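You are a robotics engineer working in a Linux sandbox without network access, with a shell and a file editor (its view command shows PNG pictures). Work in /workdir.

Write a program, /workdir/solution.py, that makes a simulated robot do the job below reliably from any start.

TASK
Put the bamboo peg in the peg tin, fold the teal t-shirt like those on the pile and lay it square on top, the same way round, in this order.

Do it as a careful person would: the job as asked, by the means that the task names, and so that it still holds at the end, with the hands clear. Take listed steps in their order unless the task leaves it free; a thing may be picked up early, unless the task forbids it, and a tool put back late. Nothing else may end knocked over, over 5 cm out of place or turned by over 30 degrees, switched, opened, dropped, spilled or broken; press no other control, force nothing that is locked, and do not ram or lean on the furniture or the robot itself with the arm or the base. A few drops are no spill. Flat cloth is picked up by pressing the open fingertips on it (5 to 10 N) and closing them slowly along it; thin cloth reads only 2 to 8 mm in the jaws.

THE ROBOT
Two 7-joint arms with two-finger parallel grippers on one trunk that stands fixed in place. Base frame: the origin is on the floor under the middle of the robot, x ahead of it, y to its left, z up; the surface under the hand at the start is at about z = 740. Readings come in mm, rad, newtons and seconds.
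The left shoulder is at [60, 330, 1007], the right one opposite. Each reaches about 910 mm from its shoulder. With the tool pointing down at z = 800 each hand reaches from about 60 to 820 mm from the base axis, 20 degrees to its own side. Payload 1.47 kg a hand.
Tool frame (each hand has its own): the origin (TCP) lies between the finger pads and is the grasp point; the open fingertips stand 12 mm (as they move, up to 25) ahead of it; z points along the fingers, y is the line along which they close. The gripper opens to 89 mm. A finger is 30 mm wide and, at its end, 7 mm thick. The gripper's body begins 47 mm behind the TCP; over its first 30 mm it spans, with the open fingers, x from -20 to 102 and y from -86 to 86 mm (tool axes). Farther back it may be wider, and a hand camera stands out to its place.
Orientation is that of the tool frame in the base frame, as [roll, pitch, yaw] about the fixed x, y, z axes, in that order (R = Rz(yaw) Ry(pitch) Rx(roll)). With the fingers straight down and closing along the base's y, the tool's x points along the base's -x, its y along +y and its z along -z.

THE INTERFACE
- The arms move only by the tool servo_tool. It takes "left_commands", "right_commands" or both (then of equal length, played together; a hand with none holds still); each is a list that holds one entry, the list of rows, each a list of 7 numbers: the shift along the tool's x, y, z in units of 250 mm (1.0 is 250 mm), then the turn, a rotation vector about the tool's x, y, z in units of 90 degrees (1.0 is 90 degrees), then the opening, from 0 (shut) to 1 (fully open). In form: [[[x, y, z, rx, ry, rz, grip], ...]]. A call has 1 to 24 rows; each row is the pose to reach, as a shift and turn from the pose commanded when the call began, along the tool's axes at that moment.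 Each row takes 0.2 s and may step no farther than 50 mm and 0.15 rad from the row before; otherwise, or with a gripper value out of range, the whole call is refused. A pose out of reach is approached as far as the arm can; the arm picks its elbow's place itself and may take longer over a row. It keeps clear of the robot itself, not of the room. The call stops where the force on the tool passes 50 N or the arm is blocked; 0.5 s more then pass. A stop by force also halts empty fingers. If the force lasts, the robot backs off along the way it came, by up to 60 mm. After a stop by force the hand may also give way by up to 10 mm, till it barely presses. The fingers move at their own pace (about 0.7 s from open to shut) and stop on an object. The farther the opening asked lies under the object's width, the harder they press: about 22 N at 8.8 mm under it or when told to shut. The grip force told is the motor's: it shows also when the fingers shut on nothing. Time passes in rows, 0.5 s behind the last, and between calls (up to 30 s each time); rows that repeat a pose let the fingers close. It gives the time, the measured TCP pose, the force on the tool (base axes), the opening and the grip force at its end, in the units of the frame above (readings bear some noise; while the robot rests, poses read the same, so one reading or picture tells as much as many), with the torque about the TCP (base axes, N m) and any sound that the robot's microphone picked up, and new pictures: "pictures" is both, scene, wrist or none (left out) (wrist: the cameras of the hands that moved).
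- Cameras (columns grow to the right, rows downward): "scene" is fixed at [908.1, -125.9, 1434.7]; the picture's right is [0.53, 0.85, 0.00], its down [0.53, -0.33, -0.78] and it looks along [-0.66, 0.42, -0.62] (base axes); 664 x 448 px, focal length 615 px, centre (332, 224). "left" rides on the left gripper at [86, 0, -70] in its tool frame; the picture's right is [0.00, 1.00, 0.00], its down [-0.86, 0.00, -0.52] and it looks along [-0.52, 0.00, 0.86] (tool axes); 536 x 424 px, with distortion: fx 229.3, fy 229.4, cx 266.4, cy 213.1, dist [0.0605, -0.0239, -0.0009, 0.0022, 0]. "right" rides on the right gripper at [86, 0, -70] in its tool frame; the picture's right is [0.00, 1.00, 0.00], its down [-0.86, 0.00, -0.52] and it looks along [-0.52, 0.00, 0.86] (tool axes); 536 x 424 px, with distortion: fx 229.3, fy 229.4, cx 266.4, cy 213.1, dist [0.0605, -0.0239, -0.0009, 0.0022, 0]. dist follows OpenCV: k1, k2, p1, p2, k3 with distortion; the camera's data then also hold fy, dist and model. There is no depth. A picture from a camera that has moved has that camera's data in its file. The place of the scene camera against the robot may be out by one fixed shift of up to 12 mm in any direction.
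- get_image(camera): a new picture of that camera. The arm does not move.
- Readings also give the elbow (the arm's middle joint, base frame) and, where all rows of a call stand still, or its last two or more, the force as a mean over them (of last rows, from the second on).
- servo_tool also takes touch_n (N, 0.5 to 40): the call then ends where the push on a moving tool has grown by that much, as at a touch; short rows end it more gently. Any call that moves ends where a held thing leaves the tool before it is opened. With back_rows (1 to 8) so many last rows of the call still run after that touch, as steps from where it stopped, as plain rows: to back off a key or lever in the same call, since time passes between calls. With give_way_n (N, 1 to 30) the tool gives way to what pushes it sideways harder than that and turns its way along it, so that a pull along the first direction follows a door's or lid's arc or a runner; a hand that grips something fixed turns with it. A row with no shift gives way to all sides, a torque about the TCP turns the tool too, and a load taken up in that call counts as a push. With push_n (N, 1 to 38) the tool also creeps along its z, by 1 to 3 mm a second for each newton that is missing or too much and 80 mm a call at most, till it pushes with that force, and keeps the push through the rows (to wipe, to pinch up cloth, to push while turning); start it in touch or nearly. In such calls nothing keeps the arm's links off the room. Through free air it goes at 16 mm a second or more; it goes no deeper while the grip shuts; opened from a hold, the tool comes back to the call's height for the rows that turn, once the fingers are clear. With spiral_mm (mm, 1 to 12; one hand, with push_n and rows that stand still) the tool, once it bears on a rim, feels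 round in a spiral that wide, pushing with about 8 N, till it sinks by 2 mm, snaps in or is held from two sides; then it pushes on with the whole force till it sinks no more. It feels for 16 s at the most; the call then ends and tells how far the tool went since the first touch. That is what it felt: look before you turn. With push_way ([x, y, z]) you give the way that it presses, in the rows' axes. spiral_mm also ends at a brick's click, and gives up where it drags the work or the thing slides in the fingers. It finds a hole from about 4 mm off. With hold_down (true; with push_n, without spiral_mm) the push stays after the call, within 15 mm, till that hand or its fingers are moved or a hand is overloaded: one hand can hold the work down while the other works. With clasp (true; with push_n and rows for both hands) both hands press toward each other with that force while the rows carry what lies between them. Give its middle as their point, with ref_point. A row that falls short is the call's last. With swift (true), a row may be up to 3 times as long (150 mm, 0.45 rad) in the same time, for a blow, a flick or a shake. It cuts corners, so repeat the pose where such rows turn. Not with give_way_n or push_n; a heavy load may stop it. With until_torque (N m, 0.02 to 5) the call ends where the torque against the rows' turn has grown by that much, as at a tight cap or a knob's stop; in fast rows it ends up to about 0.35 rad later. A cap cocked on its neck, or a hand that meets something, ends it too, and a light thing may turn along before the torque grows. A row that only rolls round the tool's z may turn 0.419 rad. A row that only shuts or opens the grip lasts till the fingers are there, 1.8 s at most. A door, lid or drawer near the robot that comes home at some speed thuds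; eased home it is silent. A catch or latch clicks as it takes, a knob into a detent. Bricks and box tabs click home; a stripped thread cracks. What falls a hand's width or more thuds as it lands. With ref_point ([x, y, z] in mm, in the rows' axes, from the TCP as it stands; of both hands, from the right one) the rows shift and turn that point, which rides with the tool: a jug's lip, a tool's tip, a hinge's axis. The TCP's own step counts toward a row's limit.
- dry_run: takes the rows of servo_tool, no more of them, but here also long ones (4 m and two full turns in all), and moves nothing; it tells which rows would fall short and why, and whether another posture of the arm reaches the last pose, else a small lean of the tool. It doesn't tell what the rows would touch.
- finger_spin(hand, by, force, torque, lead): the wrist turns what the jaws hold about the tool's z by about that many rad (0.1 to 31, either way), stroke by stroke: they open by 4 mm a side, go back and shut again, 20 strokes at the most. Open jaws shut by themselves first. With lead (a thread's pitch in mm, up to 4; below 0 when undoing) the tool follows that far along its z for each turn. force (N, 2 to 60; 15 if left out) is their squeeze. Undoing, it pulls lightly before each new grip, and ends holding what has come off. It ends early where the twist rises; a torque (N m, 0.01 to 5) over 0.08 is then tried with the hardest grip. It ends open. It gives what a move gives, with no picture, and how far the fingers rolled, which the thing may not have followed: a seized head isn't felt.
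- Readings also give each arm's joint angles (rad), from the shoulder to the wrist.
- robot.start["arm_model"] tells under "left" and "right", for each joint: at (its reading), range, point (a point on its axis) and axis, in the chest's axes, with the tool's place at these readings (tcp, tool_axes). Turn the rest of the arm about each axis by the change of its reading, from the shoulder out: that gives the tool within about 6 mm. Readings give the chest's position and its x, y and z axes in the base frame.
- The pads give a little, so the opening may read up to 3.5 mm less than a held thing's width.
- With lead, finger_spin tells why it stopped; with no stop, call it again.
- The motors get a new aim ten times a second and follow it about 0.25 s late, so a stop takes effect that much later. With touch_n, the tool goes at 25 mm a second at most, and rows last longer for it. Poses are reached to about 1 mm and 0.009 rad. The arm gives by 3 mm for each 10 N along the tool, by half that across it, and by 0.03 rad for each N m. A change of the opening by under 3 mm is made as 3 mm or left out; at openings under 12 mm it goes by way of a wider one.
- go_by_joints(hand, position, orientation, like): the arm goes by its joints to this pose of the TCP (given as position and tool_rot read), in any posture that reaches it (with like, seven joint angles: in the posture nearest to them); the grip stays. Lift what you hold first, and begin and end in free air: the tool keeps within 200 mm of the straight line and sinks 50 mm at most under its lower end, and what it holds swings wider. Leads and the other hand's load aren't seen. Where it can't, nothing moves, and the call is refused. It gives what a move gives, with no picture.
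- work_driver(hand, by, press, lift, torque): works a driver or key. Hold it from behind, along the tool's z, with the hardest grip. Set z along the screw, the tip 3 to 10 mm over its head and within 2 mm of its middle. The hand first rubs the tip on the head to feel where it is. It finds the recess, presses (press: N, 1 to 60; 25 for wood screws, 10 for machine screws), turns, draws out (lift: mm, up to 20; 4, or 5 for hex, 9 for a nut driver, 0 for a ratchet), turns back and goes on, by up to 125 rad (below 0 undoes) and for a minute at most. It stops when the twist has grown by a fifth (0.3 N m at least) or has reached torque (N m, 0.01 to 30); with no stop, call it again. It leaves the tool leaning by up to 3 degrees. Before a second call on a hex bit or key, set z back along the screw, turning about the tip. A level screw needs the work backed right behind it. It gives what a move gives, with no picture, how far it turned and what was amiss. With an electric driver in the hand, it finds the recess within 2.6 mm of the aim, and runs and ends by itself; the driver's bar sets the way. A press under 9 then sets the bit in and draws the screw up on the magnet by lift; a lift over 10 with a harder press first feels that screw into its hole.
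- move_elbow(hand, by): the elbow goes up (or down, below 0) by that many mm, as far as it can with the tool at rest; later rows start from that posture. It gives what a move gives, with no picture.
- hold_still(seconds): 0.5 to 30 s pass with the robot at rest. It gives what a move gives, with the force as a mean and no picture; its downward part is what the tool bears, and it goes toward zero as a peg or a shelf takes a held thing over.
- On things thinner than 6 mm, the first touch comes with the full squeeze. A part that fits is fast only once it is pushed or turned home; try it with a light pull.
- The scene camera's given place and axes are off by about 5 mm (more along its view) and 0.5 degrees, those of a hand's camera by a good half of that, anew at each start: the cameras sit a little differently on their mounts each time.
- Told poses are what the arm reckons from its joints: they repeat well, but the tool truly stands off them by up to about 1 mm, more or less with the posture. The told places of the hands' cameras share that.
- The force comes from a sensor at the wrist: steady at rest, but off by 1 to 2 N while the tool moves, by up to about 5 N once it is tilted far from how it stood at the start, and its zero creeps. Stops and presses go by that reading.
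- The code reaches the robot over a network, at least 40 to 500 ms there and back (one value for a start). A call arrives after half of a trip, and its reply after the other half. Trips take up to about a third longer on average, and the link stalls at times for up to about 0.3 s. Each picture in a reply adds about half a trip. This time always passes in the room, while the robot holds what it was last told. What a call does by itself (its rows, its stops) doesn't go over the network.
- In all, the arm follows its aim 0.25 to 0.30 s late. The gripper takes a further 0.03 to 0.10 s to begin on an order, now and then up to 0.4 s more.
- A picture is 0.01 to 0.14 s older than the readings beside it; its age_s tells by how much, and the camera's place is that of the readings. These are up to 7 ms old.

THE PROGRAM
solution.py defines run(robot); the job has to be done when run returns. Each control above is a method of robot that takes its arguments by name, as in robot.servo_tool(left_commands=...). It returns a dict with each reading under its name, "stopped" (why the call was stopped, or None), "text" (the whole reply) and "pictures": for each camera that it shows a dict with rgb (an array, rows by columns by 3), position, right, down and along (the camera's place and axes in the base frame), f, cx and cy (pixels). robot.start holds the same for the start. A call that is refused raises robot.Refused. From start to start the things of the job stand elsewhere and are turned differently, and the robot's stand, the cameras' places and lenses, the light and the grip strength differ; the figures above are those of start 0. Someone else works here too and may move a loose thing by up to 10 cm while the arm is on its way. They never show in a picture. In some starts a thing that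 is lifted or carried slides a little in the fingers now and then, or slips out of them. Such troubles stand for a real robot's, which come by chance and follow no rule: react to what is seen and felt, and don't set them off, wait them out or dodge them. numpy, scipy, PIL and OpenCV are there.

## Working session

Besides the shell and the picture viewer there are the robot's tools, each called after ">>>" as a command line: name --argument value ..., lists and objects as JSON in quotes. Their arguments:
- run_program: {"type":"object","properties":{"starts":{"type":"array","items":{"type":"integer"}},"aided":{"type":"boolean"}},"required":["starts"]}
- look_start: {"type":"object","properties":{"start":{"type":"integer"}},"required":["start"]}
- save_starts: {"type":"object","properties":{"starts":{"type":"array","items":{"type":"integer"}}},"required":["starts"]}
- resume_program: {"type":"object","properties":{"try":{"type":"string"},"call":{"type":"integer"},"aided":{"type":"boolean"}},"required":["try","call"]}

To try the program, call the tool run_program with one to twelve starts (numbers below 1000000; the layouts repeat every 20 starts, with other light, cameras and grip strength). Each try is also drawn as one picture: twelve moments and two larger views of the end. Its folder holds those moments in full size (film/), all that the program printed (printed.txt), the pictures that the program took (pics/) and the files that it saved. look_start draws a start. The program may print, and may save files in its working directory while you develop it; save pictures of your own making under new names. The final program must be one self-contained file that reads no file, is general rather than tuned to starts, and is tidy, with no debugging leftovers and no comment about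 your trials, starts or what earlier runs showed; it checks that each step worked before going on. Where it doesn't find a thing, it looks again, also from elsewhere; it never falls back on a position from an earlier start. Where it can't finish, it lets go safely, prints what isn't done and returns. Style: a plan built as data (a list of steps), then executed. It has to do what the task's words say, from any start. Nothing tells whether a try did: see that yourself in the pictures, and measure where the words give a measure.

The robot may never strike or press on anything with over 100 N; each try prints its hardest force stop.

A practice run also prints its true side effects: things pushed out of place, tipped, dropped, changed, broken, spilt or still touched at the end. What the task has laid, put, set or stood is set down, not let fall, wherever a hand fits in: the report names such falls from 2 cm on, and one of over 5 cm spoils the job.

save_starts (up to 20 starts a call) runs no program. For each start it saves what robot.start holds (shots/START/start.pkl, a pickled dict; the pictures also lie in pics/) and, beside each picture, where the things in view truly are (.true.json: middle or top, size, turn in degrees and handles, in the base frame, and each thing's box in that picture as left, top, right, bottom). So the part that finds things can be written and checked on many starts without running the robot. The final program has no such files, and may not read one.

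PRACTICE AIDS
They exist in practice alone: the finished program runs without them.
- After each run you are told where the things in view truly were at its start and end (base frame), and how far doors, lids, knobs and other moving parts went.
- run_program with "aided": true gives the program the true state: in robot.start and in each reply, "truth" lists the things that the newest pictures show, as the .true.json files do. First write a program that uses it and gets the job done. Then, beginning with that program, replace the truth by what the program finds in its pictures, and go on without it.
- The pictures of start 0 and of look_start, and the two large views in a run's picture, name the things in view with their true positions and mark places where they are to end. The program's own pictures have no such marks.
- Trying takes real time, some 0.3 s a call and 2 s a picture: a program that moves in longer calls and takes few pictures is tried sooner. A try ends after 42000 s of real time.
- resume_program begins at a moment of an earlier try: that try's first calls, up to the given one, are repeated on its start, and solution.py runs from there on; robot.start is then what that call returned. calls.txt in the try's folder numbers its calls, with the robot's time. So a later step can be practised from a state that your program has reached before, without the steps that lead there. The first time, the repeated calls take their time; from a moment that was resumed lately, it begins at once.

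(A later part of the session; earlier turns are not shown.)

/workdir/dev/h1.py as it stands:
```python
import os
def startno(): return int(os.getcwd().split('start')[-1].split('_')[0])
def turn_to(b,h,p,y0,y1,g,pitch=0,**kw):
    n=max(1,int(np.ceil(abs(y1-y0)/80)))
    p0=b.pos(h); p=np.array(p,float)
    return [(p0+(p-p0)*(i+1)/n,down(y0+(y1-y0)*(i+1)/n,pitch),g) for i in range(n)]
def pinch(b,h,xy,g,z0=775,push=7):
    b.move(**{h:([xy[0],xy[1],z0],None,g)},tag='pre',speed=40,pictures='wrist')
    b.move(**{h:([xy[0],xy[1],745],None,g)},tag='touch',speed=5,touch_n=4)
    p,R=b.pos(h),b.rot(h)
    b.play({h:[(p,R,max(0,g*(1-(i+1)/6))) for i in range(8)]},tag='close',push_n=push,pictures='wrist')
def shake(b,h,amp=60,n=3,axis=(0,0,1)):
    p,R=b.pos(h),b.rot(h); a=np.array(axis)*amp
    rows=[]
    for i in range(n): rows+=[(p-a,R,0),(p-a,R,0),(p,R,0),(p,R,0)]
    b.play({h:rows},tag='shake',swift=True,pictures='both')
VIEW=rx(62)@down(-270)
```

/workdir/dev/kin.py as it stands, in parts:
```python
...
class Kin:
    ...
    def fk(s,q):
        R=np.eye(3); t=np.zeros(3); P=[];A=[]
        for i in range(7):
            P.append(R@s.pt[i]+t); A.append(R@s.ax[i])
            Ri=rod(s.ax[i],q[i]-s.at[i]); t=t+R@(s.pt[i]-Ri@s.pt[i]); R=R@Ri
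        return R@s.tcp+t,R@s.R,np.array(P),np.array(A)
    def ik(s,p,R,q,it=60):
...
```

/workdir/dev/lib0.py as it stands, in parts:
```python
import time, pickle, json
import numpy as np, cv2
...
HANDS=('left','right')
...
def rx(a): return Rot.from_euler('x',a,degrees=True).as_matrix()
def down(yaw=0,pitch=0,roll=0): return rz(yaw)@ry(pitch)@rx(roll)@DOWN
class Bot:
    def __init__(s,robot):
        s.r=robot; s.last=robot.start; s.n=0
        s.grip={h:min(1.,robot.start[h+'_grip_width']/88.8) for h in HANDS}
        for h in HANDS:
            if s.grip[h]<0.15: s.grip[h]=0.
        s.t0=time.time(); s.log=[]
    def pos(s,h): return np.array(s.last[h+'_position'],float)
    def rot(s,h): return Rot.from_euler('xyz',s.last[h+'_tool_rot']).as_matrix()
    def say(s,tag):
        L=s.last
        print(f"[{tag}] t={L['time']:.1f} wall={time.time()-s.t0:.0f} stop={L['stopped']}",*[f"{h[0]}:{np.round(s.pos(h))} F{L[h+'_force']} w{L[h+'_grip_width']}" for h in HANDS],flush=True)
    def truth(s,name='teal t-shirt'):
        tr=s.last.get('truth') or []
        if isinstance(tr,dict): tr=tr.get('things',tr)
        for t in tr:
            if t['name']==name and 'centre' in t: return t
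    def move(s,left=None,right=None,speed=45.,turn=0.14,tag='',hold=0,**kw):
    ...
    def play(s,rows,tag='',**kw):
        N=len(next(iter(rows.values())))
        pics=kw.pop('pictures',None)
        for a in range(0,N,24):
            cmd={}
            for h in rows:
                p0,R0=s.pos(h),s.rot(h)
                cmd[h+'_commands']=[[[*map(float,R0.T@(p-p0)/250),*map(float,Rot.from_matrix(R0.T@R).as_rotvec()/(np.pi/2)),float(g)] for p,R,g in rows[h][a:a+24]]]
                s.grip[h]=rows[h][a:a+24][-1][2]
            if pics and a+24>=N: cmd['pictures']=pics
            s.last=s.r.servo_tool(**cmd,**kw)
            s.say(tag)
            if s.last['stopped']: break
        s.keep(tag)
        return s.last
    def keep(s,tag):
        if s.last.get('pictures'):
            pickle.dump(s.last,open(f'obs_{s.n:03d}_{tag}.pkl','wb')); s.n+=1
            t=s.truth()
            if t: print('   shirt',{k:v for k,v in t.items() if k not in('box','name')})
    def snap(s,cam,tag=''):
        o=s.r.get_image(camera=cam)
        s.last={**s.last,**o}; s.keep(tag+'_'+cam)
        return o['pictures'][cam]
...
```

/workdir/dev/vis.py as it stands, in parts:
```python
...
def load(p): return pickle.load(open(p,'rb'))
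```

>>> run_program --starts '[5,9,4,11]' --aided true

```text
start 5: the program crashed; ended at 52 s after 24 calls; force stops 0; side effects: none; picture: runs/003_start5/film.png
truly, at the start (base frame, mm): bamboo peg middle [354.0, 397.0, 748.0], turned -103.0 degrees; peg tin top [525.0, 398.0, 744.0], turned -111.0 degrees; teal t-shirt middle [403.0, 114.0, 772.0], its own corners (two of the hem, then the upper outer ends) [[324.0, 110.0, 741.0], [396.0, 118.0, 741.0], [452.0, 16.0, 741.0], [348.0, 191.0, 741.0]], the middle of its top edge [487.0, 92.0, 745.0], 21% lying open; peg tin middle [525.0, 398.0, 760.0], turned -111.0 degrees
truly, at the end (base frame, mm): bamboo peg middle [354.0, 397.0, 748.0], turned -103.0 degrees; peg tin top [525.0, 398.0, 744.0], turned -111.0 degrees; teal t-shirt middle [403.0, 114.0, 772.0], its own corners (two of the hem, then the upper outer ends) [[324.0, 110.0, 741.0], [396.0, 118.0, 741.0], [452.0, 16.0, 741.0], [348.0, 191.0, 741.0]], the middle of its top edge [487.0, 92.0, 745.0], 21% lying open; peg tin middle [525.0, 398.0, 760.0], turned -111.0 degrees; folded teal t-shirt middle [441.0, -375.0, 780.0], turned -62.0 degrees; folded teal t-shirt middle [453.0, -381.0, 759.0], turned -65.0 degrees; shirt board middle [449.0, -375.0, 744.0], turned -63.0 degrees
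251. 950.] F[-0.4, 0.0, 0.0] w88.6 r:[4.630e+02 1.000e+00 1.072e+03] F[0.3, -0.2, -0.3] w88.9
[rturn] t=40.9 wall=89 stop=None l:[559. 251. 950.] F[-0.2, 0.0, -0.3] w88.6 r:[ 455. -220. 1090.] F[0.1, -0.2, 0.1] w88.9
[rturn] t=44.0 wall=95 stop=None l:[559. 251. 950.] F[-0.2, -0.1, -0.3] w88.6 r:[ 450. -331. 1101.] F[-0.1, -0.3, 0.0] w88.9
[rview] t=46.3 wall=98 stop=None l:[559. 251. 950.] F[-0.1, -0.3, -0.1] w88.6 r:[ 470. -300. 1150.] F[-1.3, -0.8, -0.4] w88.9
[above] t=48.7 wall=105 stop=None l:[528. 182. 940.] F[-0.3, -0.3, -0.1] w48.2 r:[ 470. -299. 1150.] F[-1.0, -0.8, -0.4] w88.9
   shirt {'centre': [403.0, 114.0, 772.0], 'corners': [[332.0, 214.0, 743.0], [302.0, 165.0, 744.0], [450.0, -4.0, 748.0], [502.0, 70.0, 742.0]], 'top_z': 851.0, 'own_corners': [[324.0, 110.0, 741.0], [396.0, 118.0, 741.0], [452.0, 16.0, 741.0], [348.0, 191.0, 741.0]], 'lies_open': 0.21, 'neck': [487.0, 92.0, 745.0]}
[pre] t=49.8 wall=108 stop=None l:[526. 177. 936.] F[-0.4, -0.2, -0.1] w48.2 r:[ 470. -299. 1150.] F[-1.0, -0.9, -0.6] w88.9
   shirt {'centre': [403.0, 114.0, 772.0], 'corners': [[332.0, 214.0, 743.0], [302.0, 165.0, 744.0], [450.0, -4.0, 748.0], [502.0, 70.0, 742.0]], 'top_z': 851.0, 'own_corners': [[324.0, 110.0, 741.0], [396.0, 118.0, 741.0], [452.0, 16.0, 741.0], [348.0, 191.0, 741.0]], 'lies_open': 0.21, 'neck': [487.0, 92.0, 745.0]}
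[touch] t=51.6 wall=111 stop=None l:[524. 176. 935.] F[-0.2, -0.2, -0.3] w48.2 r:[ 470. -299. 1150.] F[-1.0, -0.7, -0.5] w88.9
Traceback (most recent call last):
  File "solution.py", line 111, in run
    else: pinch(b,'left',xy,g)
          ~~~~~^^^^^^^^^^^^^^^
  File "solution.py", line 82, in pinch
    b.move(**{h:([xy[0],xy[1],745],None,g)},tag='touch',speed=5,touch_n=4)
    ~~~~~~^^^^^^^^^^^^^^^^^^^^^^^^^^^^^^^^^^^^^^^^^^^^^^^^^^^^^^^^^^^^^^^^
  File "solution.py", line 47, in move
    return s.play(rows,tag,**kw)
           ~~~~~~^^^^^^^^^^^^^^^
  File "solution.py", line 58, in play
    s.last=s.r.servo_tool(**cmd,**kw)
           ~~~~~~~~~~~~~~^^^^^^^^^^^^
Refused: row 1 steps farther than a row can; nothing moved

start 9: the program crashed; ended at 17 s after 7 calls; force stops 0; side effects: none; picture: runs/003_start9/film.png
truly, at the start (base frame, mm): bamboo peg middle [344.0, 447.0, 748.0], turned 44.0 degrees; peg tin top [491.0, 437.0, 744.0], turned -128.0 degrees; teal t-shirt middle [403.0, 114.0, 772.0], its own corners (two of the hem, then the upper outer ends) [[324.0, 110.0, 741.0], [396.0, 118.0, 741.0], [452.0, 16.0, 741.0], [348.0, 191.0, 741.0]], the middle of its top edge [487.0, 92.0, 745.0], 21% lying open; peg tin middle [491.0, 437.0, 760.0], turned -128.0 degrees
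truly, at the end (base frame, mm): bamboo peg middle [344.0, 447.0, 748.0], turned 44.0 degrees; peg tin top [491.0, 437.0, 744.0], turned -128.0 degrees; teal t-shirt middle [403.0, 114.0, 772.0], its own corners (two of the hem, then the upper outer ends) [[324.0, 110.0, 741.0], [396.0, 118.0, 741.0], [452.0, 16.0, 741.0], [348.0, 191.0, 741.0]], the middle of its top edge [487.0, 92.0, 745.0], 21% lying open; peg tin middle [491.0, 437.0, 760.0], turned -128.0 degrees; folded teal t-shirt middle [373.0, -366.0, 780.0], turned -74.0 degrees; shirt board middle [380.0, -367.0, 744.0], turned -75.0 degrees
[rturn] t=5.5 wall=9 stop=None l:[ 361.  529. 1095.] F[0.2, 0.0, 0.1] w88.7 r:[ 430. -211. 1102.] F[-0.2, 0.0, -0.1] w88.7
[rturn] t=8.6 wall=16 stop=None l:[ 361.  529. 1095.] F[0.0, 0.1, 0.1] w88.7 r:[ 450. -330. 1100.] F[-0.1, -0.1, 0.0] w88.7
[rview] t=10.9 wall=21 stop=None l:[ 361.  529. 1095.] F[-0.1, -0.2, 0.0] w88.7 r:[ 470. -299. 1150.] F[-0.1, -0.1, -0.1] w88.7
[above] t=14.2 wall=30 stop=None l:[ 342.  330. 1011.] F[0.0, -0.1, 0.2] w44.5 r:[ 470. -299. 1150.] F[0.0, -0.2, -0.2] w88.7
   shirt {'centre': [403.0, 114.0, 772.0], 'corners': [[332.0, 214.0, 743.0], [302.0, 165.0, 744.0], [450.0, -4.0, 748.0], [502.0, 70.0, 742.0]], 'top_z': 851.0, 'own_corners': [[324.0, 110.0, 741.0], [396.0, 118.0, 741.0], [452.0, 16.0, 741.0], [348.0, 191.0, 741.0]], 'lies_open': 0.21, 'neck': [487.0, 92.0, 745.0]}
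[pre] t=15.3 wall=34 stop=None l:[ 342.  328. 1010.] F[-0.1, 0.0, -0.1] w44.5 r:[ 470. -299. 1150.] F[-0.2, -0.1, -0.1] w88.7
   shirt {'centre': [403.0, 114.0, 772.0], 'corners': [[332.0, 214.0, 743.0], [302.0, 165.0, 744.0], [450.0, -4.0, 748.0], [502.0, 70.0, 742.0]], 'top_z': 851.0, 'own_corners': [[324.0, 110.0, 741.0], [396.0, 118.0, 741.0], [452.0, 16.0, 741.0], [348.0, 191.0, 741.0]], 'lies_open': 0.21, 'neck': [487.0, 92.0, 745.0]}
[touch] t=16.4 wall=37 stop=None l:[ 342.  328. 1010.] F[0.0, 0.1, 0.0] w44.5 r:[ 470. -299. 1150.] F[0.1, -0.2, -0.1] w88.7
Traceback (most recent call last):
  File "solution.py", line 111, in run
    else: pinch(b,'left',xy,g)
          ~~~~~^^^^^^^^^^^^^^^
  File "solution.py", line 82, in pinch
    b.move(**{h:([xy[0],xy[1],745],None,g)},tag='touch',speed=5,touch_n=4)
    ~~~~~~^^^^^^^^^^^^^^^^^^^^^^^^^^^^^^^^^^^^^^^^^^^^^^^^^^^^^^^^^^^^^^^^
  File "solution.py", line 47, in move
    return s.play(rows,tag,**kw)
           ~~~~~~^^^^^^^^^^^^^^^
  File "solution.py", line 58, in play
    s.last=s.r.servo_tool(**cmd,**kw)
           ~~~~~~~~~~~~~~^^^^^^^^^^^^
Refused: row 1 steps farther than a row can; nothing moved

start 4: the program crashed; ended at 16 s after 7 calls; force stops 0; side effects: none; picture: runs/003_start4/film.png
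truly, at the start (base frame, mm): bamboo peg middle [325.0, 427.0, 748.0], turned 99.0 degrees; peg tin top [441.0, 375.0, 744.0], turned 62.0 degrees; teal t-shirt middle [403.0, 114.0, 772.0], its own corners (two of the hem, then the upper outer ends) [[324.0, 110.0, 741.0], [396.0, 118.0, 741.0], [452.0, 16.0, 741.0], [348.0, 191.0, 741.0]], the middle of its top edge [487.0, 92.0, 745.0], 21% lying open; peg tin middle [441.0, 375.0, 760.0], turned 62.0 degrees; folded teal t-shirt middle [426.0, -201.0, 780.0], turned -77.0 degrees; folded teal t-shirt middle [439.0, -200.0, 759.0], turned -80.0 degrees; shirt board middle [433.0, -203.0, 744.0], turned -78.0 degrees
truly, at the end (base frame, mm): bamboo peg middle [325.0, 427.0, 748.0], turned 99.0 degrees; peg tin top [441.0, 375.0, 744.0], turned 62.0 degrees; teal t-shirt middle [403.0, 114.0, 772.0], its own corners (two of the hem, then the upper outer ends) [[324.0, 110.0, 741.0], [396.0, 118.0, 741.0], [452.0, 16.0, 741.0], [348.0, 191.0, 741.0]], the middle of its top edge [487.0, 92.0, 745.0], 21% lying open; peg tin middle [441.0, 375.0, 760.0], turned 62.0 degrees; folded teal t-shirt middle [426.0, -201.0, 780.0], turned -77.0 degrees; folded teal t-shirt middle [439.0, -200.0, 759.0], turned -80.0 degrees; shirt board middle [433.0, -203.0, 744.0], turned -78.0 degrees
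[rturn] t=5.5 wall=14 stop=None l:[ 396.  513. 1053.] F[0.1, -0.1, 0.0] w88.8 r:[ 454. -219. 1096.] F[-0.3, 0.0, 0.2] w88.8
[rturn] t=8.6 wall=22 stop=None l:[ 396.  513. 1053.] F[-0.1, -0.2, 0.1] w88.8 r:[ 451. -330. 1100.] F[-0.1, 0.1, 0.0] w88.8
[rview] t=10.9 wall=27 stop=None l:[ 396.  513. 1053.] F[0.0, -0.1, 0.1] w88.8 r:[ 470. -300. 1151.] F[-2.1, -0.5, -0.2] w88.8
[above] t=13.8 wall=37 stop=None l:[ 431.  351. 1001.] F[-0.1, 0.0, -0.1] w44.4 r:[ 470. -299. 1150.] F[-2.0, -0.3, -0.2] w88.8
   shirt {'centre': [403.0, 114.0, 772.0], 'corners': [[332.0, 214.0, 743.0], [302.0, 165.0, 744.0], [450.0, -4.0, 748.0], [502.0, 70.0, 742.0]], 'top_z': 851.0, 'own_corners': [[324.0, 110.0, 741.0], [396.0, 118.0, 741.0], [452.0, 16.0, 741.0], [348.0, 191.0, 741.0]], 'lies_open': 0.21, 'neck': [487.0, 92.0, 745.0]}
[pre] t=14.9 wall=41 stop=None l:[ 431.  350. 1001.] F[0.0, -0.1, -0.1] w44.4 r:[ 470. -300. 1150.] F[-2.1, -0.3, -0.2] w88.8
   shirt {'centre': [403.0, 114.0, 772.0], 'corners': [[332.0, 214.0, 743.0], [302.0, 165.0, 744.0], [450.0, -4.0, 748.0], [502.0, 70.0, 742.0]], 'top_z': 851.0, 'own_corners': [[324.0, 110.0, 741.0], [396.0, 118.0, 741.0], [452.0, 16.0, 741.0], [348.0, 191.0, 741.0]], 'lies_open': 0.21, 'neck': [487.0, 92.0, 745.0]}
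[touch] t=16.0 wall=44 stop=None l:[ 431.  350. 1001.] F[-0.1, 0.0, 0.0] w44.4 r:[ 470. -300. 1150.] F[-2.0, -0.3, -0.1] w88.8
Traceback (most recent call last):
  File "solution.py", line 111, in run
    else: pinch(b,'left',xy,g)
          ~~~~~^^^^^^^^^^^^^^^
  File "solution.py", line 82, in pinch
    b.move(**{h:([xy[0],xy[1],745],None,g)},tag='touch',speed=5,touch_n=4)
    ~~~~~~^^^^^^^^^^^^^^^^^^^^^^^^^^^^^^^^^^^^^^^^^^^^^^^^^^^^^^^^^^^^^^^^
  File "solution.py", line 47, in move
    return s.play(rows,tag,**kw)
           ~~~~~~^^^^^^^^^^^^^^^
  File "solution.py", line 58, in play
    s.last=s.r.servo_tool(**cmd,**kw)
           ~~~~~~~~~~~~~~^^^^^^^^^^^^
Refused: row 1 steps farther than a row can; nothing moved

start 11: the program crashed; ended at 23 s after 12 calls; force stops 0; side effects: none; picture: runs/003_start11/film.png
truly, at the start (base frame, mm): bamboo peg middle [326.0, 371.0, 748.0], turned 24.0 degrees; peg tin top [508.0, 447.0, 744.0], turned -63.0 degrees; teal t-shirt middle [403.0, 114.0, 772.0], its own corners (two of the hem, then the upper outer ends) [[324.0, 110.0, 741.0], [396.0, 118.0, 741.0], [452.0, 16.0, 741.0], [348.0, 191.0, 741.0]], the middle of its top edge [487.0, 92.0, 745.0], 21% lying open; folded teal t-shirt middle [408.0, -181.0, 780.0], turned -62.0 degrees; folded teal t-shirt middle [420.0, -187.0, 759.0], turned -65.0 degrees; shirt board middle [415.0, -181.0, 744.0], turned -64.0 degrees; peg tin middle [508.0, 447.0, 760.0], turned -63.0 degrees
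truly, at the end (base frame, mm): bamboo peg middle [326.0, 371.0, 748.0], turned 24.0 degrees; peg tin top [508.0, 447.0, 744.0], turned -63.0 degrees; teal t-shirt middle [403.0, 114.0, 772.0], its own corners (two of the hem, then the upper outer ends) [[324.0, 110.0, 741.0], [396.0, 118.0, 741.0], [452.0, 16.0, 741.0], [348.0, 191.0, 741.0]], the middle of its top edge [487.0, 92.0, 745.0], 21% lying open; peg tin middle [508.0, 447.0, 760.0], turned -63.0 degrees; folded teal t-shirt middle [408.0, -181.0, 780.0], turned -62.0 degrees; folded teal t-shirt middle [420.0, -187.0, 759.0], turned -65.0 degrees; shirt board middle [415.0, -181.0, 744.0], turned -64.0 degrees
348.0, 191.0, 741.0]], 'lies_open': 0.21, 'neck': [487.0, 92.0, 745.0]}
   shirt {'centre': [403.0, 114.0, 772.0], 'corners': [[332.0, 214.0, 743.0], [302.0, 165.0, 744.0], [450.0, -4.0, 748.0], [502.0, 70.0, 742.0]], 'top_z': 851.0, 'own_corners': [[324.0, 110.0, 741.0], [396.0, 118.0, 741.0], [452.0, 16.0, 741.0], [348.0, 191.0, 741.0]], 'lies_open': 0.21, 'neck': [487.0, 92.0, 745.0]}
[shake] t=20.1 wall=61 stop=None l:[385. 228. 987.] F[0.1, -0.1, -0.1] w0.0 r:[ 470. -300. 1149.] F[-0.2, -1.9, 0.6] w88.7
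   shirt {'centre': [403.0, 114.0, 772.0], 'corners': [[332.0, 214.0, 743.0], [302.0, 165.0, 744.0], [450.0, -4.0, 748.0], [502.0, 70.0, 742.0]], 'top_z': 851.0, 'own_corners': [[324.0, 110.0, 741.0], [396.0, 118.0, 741.0], [452.0, 16.0, 741.0], [348.0, 191.0, 741.0]], 'lies_open': 0.21, 'neck': [487.0, 92.0, 745.0]}
   shirt {'centre': [403.0, 114.0, 772.0], 'corners': [[332.0, 214.0, 743.0], [302.0, 165.0, 744.0], [450.0, -4.0, 748.0], [502.0, 70.0, 742.0]], 'top_z': 851.0, 'own_corners': [[324.0, 110.0, 741.0], [396.0, 118.0, 741.0], [452.0, 16.0, 741.0], [348.0, 191.0, 741.0]], 'lies_open': 0.21, 'neck': [487.0, 92.0, 745.0]}
taken
[lay] t=22.1 wall=66 stop=None l:[390. 226. 991.] F[0.2, -0.3, -0.4] w0.0 r:[ 468. -288. 1155.] F[-0.3, -2.0, 0.3] w88.7
Traceback (most recent call last):
  File "solution.py", line 117, in run
    b.move(left=[([680,100,1200],rx(-40)@down(yaw),0),([680,100,1000],rx(-20)@down(yaw),0),([500,100,830],down(yaw),0),([250,100,790],down(yaw),0)],right=([450,-200,1200],rx(-10)@down(-270),1),tag='lay',speed=49,pictures='both')
    ~~~~~~^^^^^^^^^^^^^^^^^^^^^^^^^^^^^^^^^^^^^^^^^^^^^^^^^^^^^^^^^^^^^^^^^^^^^^^^^^^^^^^^^^^^^^^^^^^^^^^^^^^^^^^^^^^^^^^^^^^^^^^^^^^^^^^^^^^^^^^^^^^^^^^^^^^^^^^^^^^^^^^^^^^^^^^^^^^^^^^^^^^^^^^^^^^^^^^^^^^^^^^^^^^^^^^^^^^^^^^^^^
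  File "solution.py", line 47, in move
    return s.play(rows,tag,**kw)
           ~~~~~~^^^^^^^^^^^^^^^
  File "solution.py", line 58, in play
    s.last=s.r.servo_tool(**cmd,**kw)
           ~~~~~~~~~~~~~~^^^^^^^^^^^^
Refused: row 1 steps farther than a row can; nothing moved
```

```bash
cd /workdir; ls runs; for d in runs/00[3-9]*; do echo $d; stat -c '%y' $d/solution.py $d/printed.txt; grep -E '^\[|^[0-9]' $d/printed.txt | cut -c1-130; done
```

```text
002_start4
003_start11
003_start4
003_start5
003_start9
runs/003_start11
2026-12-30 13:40:27.876361582 +0000
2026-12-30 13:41:38.144887450 +0000
[rturn] t=5.6 wall=12 stop=None l:[ 362.  393. 1085.] F[0.0, -0.2, 0.1] w88.7 r:[ 466. -215. 1076.] F[-0.3, 0.4, -0.1] w88.7
[rturn] t=8.9 wall=22 stop=None l:[ 362.  393. 1085.] F[0.1, -0.4, 0.0] w88.7 r:[ 450. -330. 1102.] F[0.2, 0.5, -0.3] w88.7
[rview] t=11.4 wall=28 stop=None l:[ 362.  393. 1085.] F[0.0, -0.2, -0.3] w88.7 r:[ 470. -300. 1149.] F[-0.6, -2.0, 0.2] w88.7
[above] t=13.9 wall=38 stop=None l:[386. 229. 987.] F[0.2, 0.2, -0.1] w30.7 r:[ 470. -300. 1149.] F[-0.3, -1.9, 0.7] w88.7
[down] t=15.3 wall=42 stop=None l:[386. 228. 988.] F[0.2, 0.0, 0.0] w30.7 r:[ 470. -300. 1149.] F[-0.3, -1.9, 0.6] w88.7
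[close] t=16.8 wall=46 stop=None l:[386. 228. 988.] F[0.3, 0.1, 0.0] w0.0 r:[ 470. -300. 1149.] F[-0.2, -1.8, 0.6] w88.7
[lift] t=18.1 wall=51 stop=None l:[386. 227. 989.] F[0.1, -0.1, -0.1] w0.0 r:[ 470. -300. 1149.] F[-0.3, -1.9, 0.6] w88.7
[shake] t=20.1 wall=61 stop=None l:[385. 228. 987.] F[0.1, -0.1, -0.1] w0.0 r:[ 470. -300. 1149.] F[-0.2, -1.9, 0.6] w88.7
[lay] t=22.1 wall=66 stop=None l:[390. 226. 991.] F[0.2, -0.3, -0.4] w0.0 r:[ 468. -288. 1155.] F[-0.3, -2.0, 0.3] w88.7
runs/003_start4
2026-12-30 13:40:27.557208381 +0000
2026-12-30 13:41:13.205944780 +0000
[rturn] t=5.5 wall=14 stop=None l:[ 396.  513. 1053.] F[0.1, -0.1, 0.0] w88.8 r:[ 454. -219. 1096.] F[-0.3, 0.0, 0.2] w88.8
[rturn] t=8.6 wall=22 stop=None l:[ 396.  513. 1053.] F[-0.1, -0.2, 0.1] w88.8 r:[ 451. -330. 1100.] F[-0.1, 0.1, 0.0] w88.8
[rview] t=10.9 wall=27 stop=None l:[ 396.  513. 1053.] F[0.0, -0.1, 0.1] w88.8 r:[ 470. -300. 1151.] F[-2.1, -0.5, -0.2] w88.8
[above] t=13.8 wall=37 stop=None l:[ 431.  351. 1001.] F[-0.1, 0.0, -0.1] w44.4 r:[ 470. -299. 1150.] F[-2.0, -0.3, -0.2] w88.8
[pre] t=14.9 wall=41 stop=None l:[ 431.  350. 1001.] F[0.0, -0.1, -0.1] w44.4 r:[ 470. -300. 1150.] F[-2.1, -0.3, -0.2] w88.8
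[touch] t=16.0 wall=44 stop=None l:[ 431.  350. 1001.] F[-0.1, 0.0, 0.0] w44.4 r:[ 470. -300. 1150.] F[-2.0, -0.3, -0.1] w88.8
runs/003_start5
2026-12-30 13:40:32.821436767 +0000
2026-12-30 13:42:25.056889165 +0000
[cal] t=3.6 wall=5 stop=None l:[560. 202. 900.] F[0.0, -0.1, -0.1] w88.9 r:[4.620e+02 1.000e+00 1.072e+03] F[-0.1, -0.4, 0.1] w88.
[cal] t=6.5 wall=11 stop=None l:[600. 248. 780.] F[-0.2, 0.1, -0.2] w88.9 r:[4.630e+02 1.000e+00 1.072e+03] F[-0.3, 0.0, -0.1] w88
[caltouch] t=10.3 wall=20 stop=stopped in row 16 (left hand): the force on the tool changed by as much as was asked; the commanded
1 [600.3, 249.6, 752.2] [-0.2, 0.0, 0.3] 88.9
[cal] t=13.0 wall=27 stop=None l:[600. 250. 780.] F[-0.2, 0.0, -0.2] w67.0 r:[4.620e+02 1.000e+00 1.072e+03] F[-0.2, -0.2, -0.1] w
[caltouch] t=16.1 wall=35 stop=stopped in row 12 (left hand): the force on the tool changed by as much as was asked; the commanded
0.75 [600.7, 250.1, 759.5] [-0.1, 0.0, 0.1] 67.0
[cal] t=18.9 wall=41 stop=None l:[599. 250. 780.] F[-0.1, -0.1, -0.2] w43.9 r:[4.630e+02 1.000e+00 1.072e+03] F[-0.1, -0.2, -0.2] 
[caltouch] t=21.6 wall=48 stop=stopped in row 10 (left hand): the force on the tool changed by as much as was asked; the commanded
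0.5 [599.9, 249.5, 763.7] [-0.4, -0.2, 0.1] 43.9
[cal] t=24.3 wall=55 stop=None l:[600. 251. 780.] F[-0.3, -0.2, -0.2] w22.0 r:[4.630e+02 1.000e+00 1.072e+03] F[-0.3, -0.1, -0.2] 
[caltouch] t=26.9 wall=61 stop=stopped in row 9 (left hand): the force on the tool changed by as much as was asked; the commanded 
0.25 [599.9, 250.3, 765.3] [-0.5, -0.2, 0.1] 22.0
[cal] t=29.6 wall=66 stop=None l:[600. 250. 780.] F[-0.4, -0.1, -0.3] w0.0 r:[4.630e+02 1.000e+00 1.072e+03] F[-0.1, 0.0, -0.2] w8
[caltouch] t=32.3 wall=72 stop=stopped in row 10 (left hand): the force on the tool changed by as much as was asked; the commanded
0 [600.5, 250.0, 764.5] [-0.5, -0.5, -0.1] 0.0
[cal] t=35.3 wall=77 stop=None l:[559. 251. 950.] F[-0.4, 0.0, 0.0] w88.6 r:[4.630e+02 1.000e+00 1.072e+03] F[0.3, -0.2, -0.3] w88
[rturn] t=40.9 wall=89 stop=None l:[559. 251. 950.] F[-0.2, 0.0, -0.3] w88.6 r:[ 455. -220. 1090.] F[0.1, -0.2, 0.1] w88.9
[rturn] t=44.0 wall=95 stop=None l:[559. 251. 950.] F[-0.2, -0.1, -0.3] w88.6 r:[ 450. -331. 1101.] F[-0.1, -0.3, 0.0] w88.9
[rview] t=46.3 wall=98 stop=None l:[559. 251. 950.] F[-0.1, -0.3, -0.1] w88.6 r:[ 470. -300. 1150.] F[-1.3, -0.8, -0.4] w88.9
[above] t=48.7 wall=105 stop=None l:[528. 182. 940.] F[-0.3, -0.3, -0.1] w48.2 r:[ 470. -299. 1150.] F[-1.0, -0.8, -0.4] w88.9
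[pre] t=49.8 wall=108 stop=None l:[526. 177. 936.] F[-0.4, -0.2, -0.1] w48.2 r:[ 470. -299. 1150.] F[-1.0, -0.9, -0.6] w88.9
[touch] t=51.6 wall=111 stop=None l:[524. 176. 935.] F[-0.2, -0.2, -0.3] w48.2 r:[ 470. -299. 1150.] F[-1.0, -0.7, -0.5] w88.9
runs/003_start9
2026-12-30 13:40:27.968686986 +0000
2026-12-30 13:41:06.116886279 +0000
[rturn] t=5.5 wall=9 stop=None l:[ 361.  529. 1095.] F[0.2, 0.0, 0.1] w88.7 r:[ 430. -211. 1102.] F[-0.2, 0.0, -0.1] w88.7
[rturn] t=8.6 wall=16 stop=None l:[ 361.  529. 1095.] F[0.0, 0.1, 0.1] w88.7 r:[ 450. -330. 1100.] F[-0.1, -0.1, 0.0] w88.7
[rview] t=10.9 wall=21 stop=None l:[ 361.  529. 1095.] F[-0.1, -0.2, 0.0] w88.7 r:[ 470. -299. 1150.] F[-0.1, -0.1, -0.1] w88.7
[above] t=14.2 wall=30 stop=None l:[ 342.  330. 1011.] F[0.0, -0.1, 0.2] w44.5 r:[ 470. -299. 1150.] F[0.0, -0.2, -0.2] w88.7
[pre] t=15.3 wall=34 stop=None l:[ 342.  328. 1010.] F[-0.1, 0.0, -0.1] w44.5 r:[ 470. -299. 1150.] F[-0.2, -0.1, -0.1] w88.7
[touch] t=16.4 wall=37 stop=None l:[ 342.  328. 1010.] F[0.0, 0.1, 0.0] w44.5 r:[ 470. -299. 1150.] F[0.1, -0.2, -0.1] w88.7
```

```bash
cd /workdir; cat > dev/fake.py <<'E'
"""Kinematic stand-in for the robot: catches crashes, too-long rows and joint limits."""
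import sys,os,json,pickle,copy,runpy,numpy as np
sys.path.insert(0,'/workdir/dev')
from kin import *
class Refused(Exception): pass
class Fake:
    Refused=Refused
    def __init__(s,n,start=None):
        s.start=start or pickle.load(open(f'/workdir/shots/{n%20}/start.pkl','rb'))
        if 'truth' not in s.start:
            s.start['truth']=sum((json.load(open(f'/workdir/shots/{n%20}/pics/000_{c}.true.json'))['things'] for c in('scene','left','right')),[])
        s.K={h:Kin(h) for h in HANDS}; s.q={h:np.array(s.start[h+'_joint angles']) for h in HANDS}
        s.p={h:np.array(s.start[h+'_position']) for h in HANDS}; s.R={h:Rot.from_euler('xyz',s.start[h+'_tool_rot']).as_matrix() for h in HANDS}
        s.g={h:s.start[h+'_grip_width'] for h in HANDS}; s.t=0; s.n=0
    def reply(s,pics=None,stop=None):
        o={k:v for k,v in s.start.items() if k!='pictures'}; o['time']=s.t; o['stopped']=stop; o['text']=''; o['pictures']=s.start['pictures'] if pics else {}
        for h in HANDS:
            o[h+'_position']=list(s.p[h]); o[h+'_tool_rot']=list(Rot.from_matrix(s.R[h]).as_euler('xyz')); o[h+'_grip_width']=max(s.g[h],4.); o[h+'_joint angles']=list(s.q[h])
        return o
    def servo_tool(s,left_commands=None,right_commands=None,pictures=None,swift=False,touch_n=None,**kw):
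        s.n+=1; stop=None; N=0
        for h,c in (('left',left_commands),('right',right_commands)):
            if c is None: continue
            rows=np.array(c[0]); assert 1<=len(rows)<=24; N=len(rows)
            p0,R0=s.p[h],s.R[h]; k=3 if swift else 1; warned=False
            for i,r in enumerate(rows):
                p=p0+R0@r[:3]*250; R=R0@Rot.from_rotvec(r[3:6]*np.pi/2).as_matrix()
                v=Rot.from_matrix(s.R[h].T@R).as_rotvec(); lim=0.419 if np.linalg.norm(v[:2])<1e-3 else 0.15*k
                if np.linalg.norm(p-s.p[h])>50*k or np.linalg.norm(v)>lim or not 0<=r[6]<=1: raise Refused(f'call {s.n} row {i+1} {h} {np.linalg.norm(p-s.p[h])} {v}')
                if touch_n and p[2]<764: stop='touch'; break
                q=s.q[h]; K=s.K[h]
                p1,R1,P,A=K.fk(q); J=np.vstack([np.cross(A,p1-P).T/300,A.T]); nul=np.linalg.svd(J)[2][-1]
                gr=-np.array([0,0,1,0,0.3,0,0])*q-((q-K.rng.mean(1))/(np.ptp(K.rng,axis=1)/2))**7*2
                q,ok=K.ik(p,R,q+nul*np.clip(nul@gr*0.2,-.05,.05))
                if not ok and not warned: print(f'!! call {s.n} row {i+1} {h} unreachable',np.round(p),np.round(q,2),file=sys.stderr); warned=True
                s.q[h]=q; s.p[h]=p; s.R[h]=R; s.g[h]=r[6]*88.8
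        s.t+=N*.2+.7
        return s.reply(pictures,stop)
    def get_image(s,camera): s.t+=.3; return s.reply(True)
    def hold_still(s,seconds): s.t+=seconds; return s.reply()
if __name__=='__main__':
    import io,contextlib
    for n in map(int,sys.argv[1:]):
        d=f'/tmp/fake/000_start{n}'; os.makedirs(d,exist_ok=True); os.chdir(d)
        f=Fake(n); print('start',n,file=sys.stderr)
        with contextlib.redirect_stdout(io.StringIO()): runpy.run_path('/workdir/solution.py')['run'](f)
        print('   time',round(f.t),'calls',f.n,file=sys.stderr)
E
python3 - <<'E'
s=open('dev/lib0.py').read()
s=s.replace("import time, pickle, json","import time, pickle, json, os\n_LOG=[]\ndef log(*a,**k):\n    if not _LOG: _LOG.append(open('log.txt','w'))\n    print(*a,file=_LOG[0],flush=True)")
s=s.replace('''        print(f"[{tag}] t={L['time']:.1f} wall={time.time()-s.t0:.0f} stop={L['stopped']}",*[f"{h[0]}:{np.round(s.pos(h))} F{L[h+'_force']} w{L[h+'_grip_width']}" for h in HANDS],flush=True)''',
'''        s.calls+=1
        log(f"{s.calls} [{tag}] t={L['time']:.1f} wall={time.time()-s.t0:.0f}",*[f"{h[0]}:{np.round(s.pos(h)).astype(int).tolist()} F{L[h+'_force']} w{L[h+'_grip_width']}" for h in HANDS],'STOP '+L['stopped'][:60] if L['stopped'] else '')
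        for l in L['text'].split('\\n'):
            if 'reach' in l or 'sound' in l or 'heard' in l: log('    !!',l[:220])''')
s=s.replace("s.n=0","s.n=0; s.calls=0")
s=s.replace("if t: print('   shirt',{k:v for k,v in t.items() if k not in('box','name')})","if t: log('      obs',s.n-1,'corners',np.array(t['own_corners']).astype(int).tolist(),'neck',t['neck'],'open',t['lies_open'],'top',t['top_z'])")
s=s.replace("s.last={**s.last,**o}; s.keep","s.calls+=1; s.last={**s.last,**o}; s.keep")
s=s.replace("            if s.last['stopped']: break","            if s.last['stopped']: break\n            if a+24<N and any(np.linalg.norm(s.pos(h)-rows[h][a+23][0])>8 for h in rows): raise RuntimeError('short '+tag)")
s=s.replace("if s.last.get('pictures'):","if s.last.get('pictures'):\n            if s.truth(): s.T=s.truth()")
open('dev/lib0.py','w').write(s)
E
cat > dev/e2.py <<'E'
PLAN={5:('sleeve','low'),25:('hem','hem'),45:('hem','low'),65:('neck','drag'),9:('top','drag'),29:('sleeve','drag'),49:('hem','drag'),69:('sleeve','sleeve'),85:('hem2','hem'),89:('top','low')}
def run(robot):
    b=Bot(robot); s=startno(); first,second=PLAN[s]
    T=b.truth(); c=np.array(T['centre']); oc=np.array(T['own_corners'])
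    if first=='sleeve': xy,yaw,g=(452,c[1]-96),-270,0.55
    if first=='hem': xy,yaw,g=(oc[0][0]-2,oc[0][1]),-360,0.5
    if first=='hem2': xy,yaw,g=(oc[0][0]-8,oc[0][1]),-270,0.5
    if first=='neck': xy,yaw,g=(487,c[1]-22),-180,0.5
    if first=='top': xy,yaw,g=(c[0],c[1]),-270,0.3
    b.move(left=turn_to(b,'left',[xy[0],xy[1],1000],0,max(yaw,-270),g),right=turn_to(b,'right',[450,-330,1100],0,-270,1),tag='turn')
    b.move(left=([xy[0],xy[1],920],down(yaw),g),right=([470,-300,1150],VIEW,1),tag='rview',pictures='both')
    if first=='top':
        b.move(left=([xy[0],xy[1],850],None,g),tag='down',pictures='wrist')
        b.move(left=(None,None,0),tag='close',pictures='wrist')
    else: pinch(b,'left',xy,g)
    b.move(left=[([xy[0],xy[1],1000],down(-315 if yaw<-300 else -270 if yaw<-200 else -225),0),([480,100,1200],rx(-20)@down(-270),0),([480,100,1500],rx(-80)@down(-270),0)],tag='lift',speed=49,pictures='both')
    b.snap('right','hang')
    shake(b,'left',100,2)
    b.snap('right','hang')
    if second=='drag':
        b.move(left=[([680,100,1200],rx(-40)@down(-270),0),([650,100,1000],rx(-20)@down(-270),0),([450,100,830],down(-270),0),([250,100,790],down(-270),0)],right=([450,-250,1200],rx(10)@down(-270),1),tag='lay',speed=49,pictures='both')
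        b.move(left=[(None,None,0.6),([250,100,800],None,0.6),([330,330,1000],None,1)],right=[(None,None,1),(None,None,1),([500,-50,1200],rx(-20)@down(-270),1)],tag='away',pictures='both')
    else:
        oc=np.array(b.T['own_corners'])
        k={'low':int(np.argmin(oc[:,2])),'hem':1,'sleeve':3}[second]; p=oc[k].copy(); L=b.pos('left')
        d=np.linalg.norm(p-L); log('target',k,p,d)
        p+=(L-p)/d*18
        R=rx(75)@down(-270)
        b.move(right=[(p-R[:,2]*130,R,0.8)],tag='near',pictures='wrist')
        b.move(right=[(p-R[:,2]*8,R,0.8)],tag='in',speed=35,pictures='wrist')
        b.move(right=(None,None,0),tag='close',pictures='wrist')
        d=np.linalg.norm(b.pos('right')-L)-30; way=[[],[]]
        for f in (0.33,0.66,1):
            u=np.array([0,np.sin(f*np.pi/2),np.cos(f*np.pi/2)])*d/2; m=np.array([500,100,1500-d/2+(1280-1500+d/2)*f])
            way[0].append((m+u,rx(-80+35*f)@down(-270),0)); way[1].append((m-u,rx(75-30*f)@down(-270),0))
        b.move(left=way[0],right=way[1],tag='spread',pictures='both')
        b.move(left=(b.pos('left')+[0,60,0],None,0),right=(b.pos('right')-[0,60,0],None,0),speed=5,touch_n=2.5,tag='stretch',pictures='both')
        yl,yr=b.pos('left')[1]-3,b.pos('right')[1]+3
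        path=[(660,1150,35),(620,980,25),(450,830,10),(240,785,5)]
        b.move(left=[([x,yl,z],rx(-t)@down(-270),0) for x,z,t in path],right=[([x,yr,z],rx(t)@down(-270),0) for x,z,t in path],speed=49,tag='lay',pictures='both')
        b.move(left=[(None,None,0.6),([240,yl,800],None,0.6),([300,450,1000],None,1),([300,450,1000],None,1)],right=[(None,None,0.6),([240,yr,800],None,0.6),([300,yr,1000],None,1),([450,-50,1200],rx(-20)@down(-270),1)],tag='away',pictures='both')
    for i in range(3): b.last=robot.hold_still(seconds=1); b.say('hold')
E
cat dev/lib0.py dev/h1.py dev/e2.py > solution.py; python3 dev/fake.py 5 25 65 9 85
```

```text
start 5
!! call 12 row 5 left unreachable [ 494.  228. 1500.] [ 0.09  0.59 -1.54  0.61  2.77  2.34 -0.81]
!! call 13 row 1 left unreachable [ 500.  467. 1280.] [-0.44  0.92 -2.05  0.5   3.02  2.8  -1.4 ]
!! call 14 row 1 left unreachable [ 532.  522. 1254.] [-0.47  1.01 -2.13  0.55  2.96  2.77 -1.58]
!! call 15 row 1 left unreachable [240. 519. 785.] [-0.9   1.54 -1.55 -0.02  1.58  2.34 -2.47]
   time 48 calls 15
start 25
!! call 12 row 4 left unreachable [ 493.  218. 1499.] [-0.19  0.6  -1.09  0.29  2.57  2.17 -0.8 ]
!! call 13 row 1 left unreachable [ 500.  462. 1280.] [-0.5   0.9  -2.03  0.4   3.05  2.75 -1.38]
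!! call 14 row 1 left unreachable [ 532.  516. 1254.] [-0.41  0.97 -2.01  0.58  2.71  2.76 -1.68]
!! call 15 row 1 left unreachable [240. 514. 785.] [ 1.3   1.89 -1.6   2.89  1.61  1.87 -3.05]
   time 49 calls 15
start 65
!! call 9 row 7 left unreachable [ 655.  100. 1238.] [-0.06  0.8   0.62  0.39  0.31  1.75 -1.13]
!! call 10 row 10 right unreachable [ 500.  -50. 1200.] [ 0.91  0.68 -0.7   0.47  0.11  2.23  1.93]
   time 36 calls 10
start 9
!! call 8 row 7 left unreachable [ 655.  100. 1238.] [-0.06  0.8   0.62  0.39  0.31  1.75 -1.13]
!! call 9 row 10 right unreachable [ 500.  -50. 1200.] [ 1.03  0.55 -0.67  0.73  0.01  2.1   1.97]
   time 31 calls 9
start 85
!! call 12 row 4 left unreachable [ 493.  218. 1499.] [-0.18  0.61 -1.18  0.3   2.65  2.18 -0.79]
!! call 13 row 1 left unreachable [ 500.  462. 1280.] [-0.5   0.9  -2.03  0.4   3.05  2.75 -1.38]
!! call 14 row 1 left unreachable [ 532.  516. 1254.] [-0.47  0.95 -1.97  0.49  2.74  2.73 -1.64]
!! call 15 row 1 left unreachable [240. 514. 785.] [ 1.3   1.89 -1.6   2.89  1.61  1.87 -3.05]
   time 48 calls 15
```

```bash
cd /workdir; python3 - <<'E'
s=open('dev/e2.py').read()
s=s.replace("([480,100,1500],rx(-80)@down(-270),0)","([430,100,1480],rx(-80)@down(-270),0)")
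s=s.replace("([470,-300,1150],VIEW,1)","([430,-300,1150],VIEW,1)")
s=s.replace("m=np.array([500,100,1500-d/2+(1280-1500+d/2)*f])","m=np.array([430,100,1480-d/2+(1250-1480+d/2)*f-30*np.sin(f*np.pi)])")
s=s.replace("rx(-80+35*f)","rx(-80+45*f)").replace("rx(75-30*f)","rx(75-40*f)")
s=s.replace("path=[(660,1150,35),(620,980,25),(450,830,10),(240,785,5)]","path=[(620,1120,30),(620,980,20),(450,830,10),(270,785,5)]").replace("[240,yl,800]","[270,yl,800]").replace("[240,yr,800]","[270,yr,800]")
s=s.replace("([680,100,1200],rx(-40)@down(-270),0)","([630,100,1200],rx(-45)@down(-270),0)")
s=s.replace("([500,-50,1200],rx(-20)@down(-270),1)","([450,-50,1150],rx(-10)@down(-270),1)").replace("([450,-50,1200],rx(-20)@down(-270),1)","([450,-50,1150],rx(-10)@down(-270),1)")
s=s.replace("d=np.linalg.norm(p-L); log","if os.getcwd().startswith('/tmp'): p=L-[0,0,580]\n        d=np.linalg.norm(p-L); log")
open('dev/e2.py','w').write(s)
E
cat dev/lib0.py dev/h1.py dev/e2.py > solution.py; python3 dev/fake.py 5 25 65 9 85
```

```text
start 5
   time 45 calls 15
start 25
   time 47 calls 15
start 65
   time 36 calls 10
start 9
   time 31 calls 9
start 85
   time 46 calls 15
```

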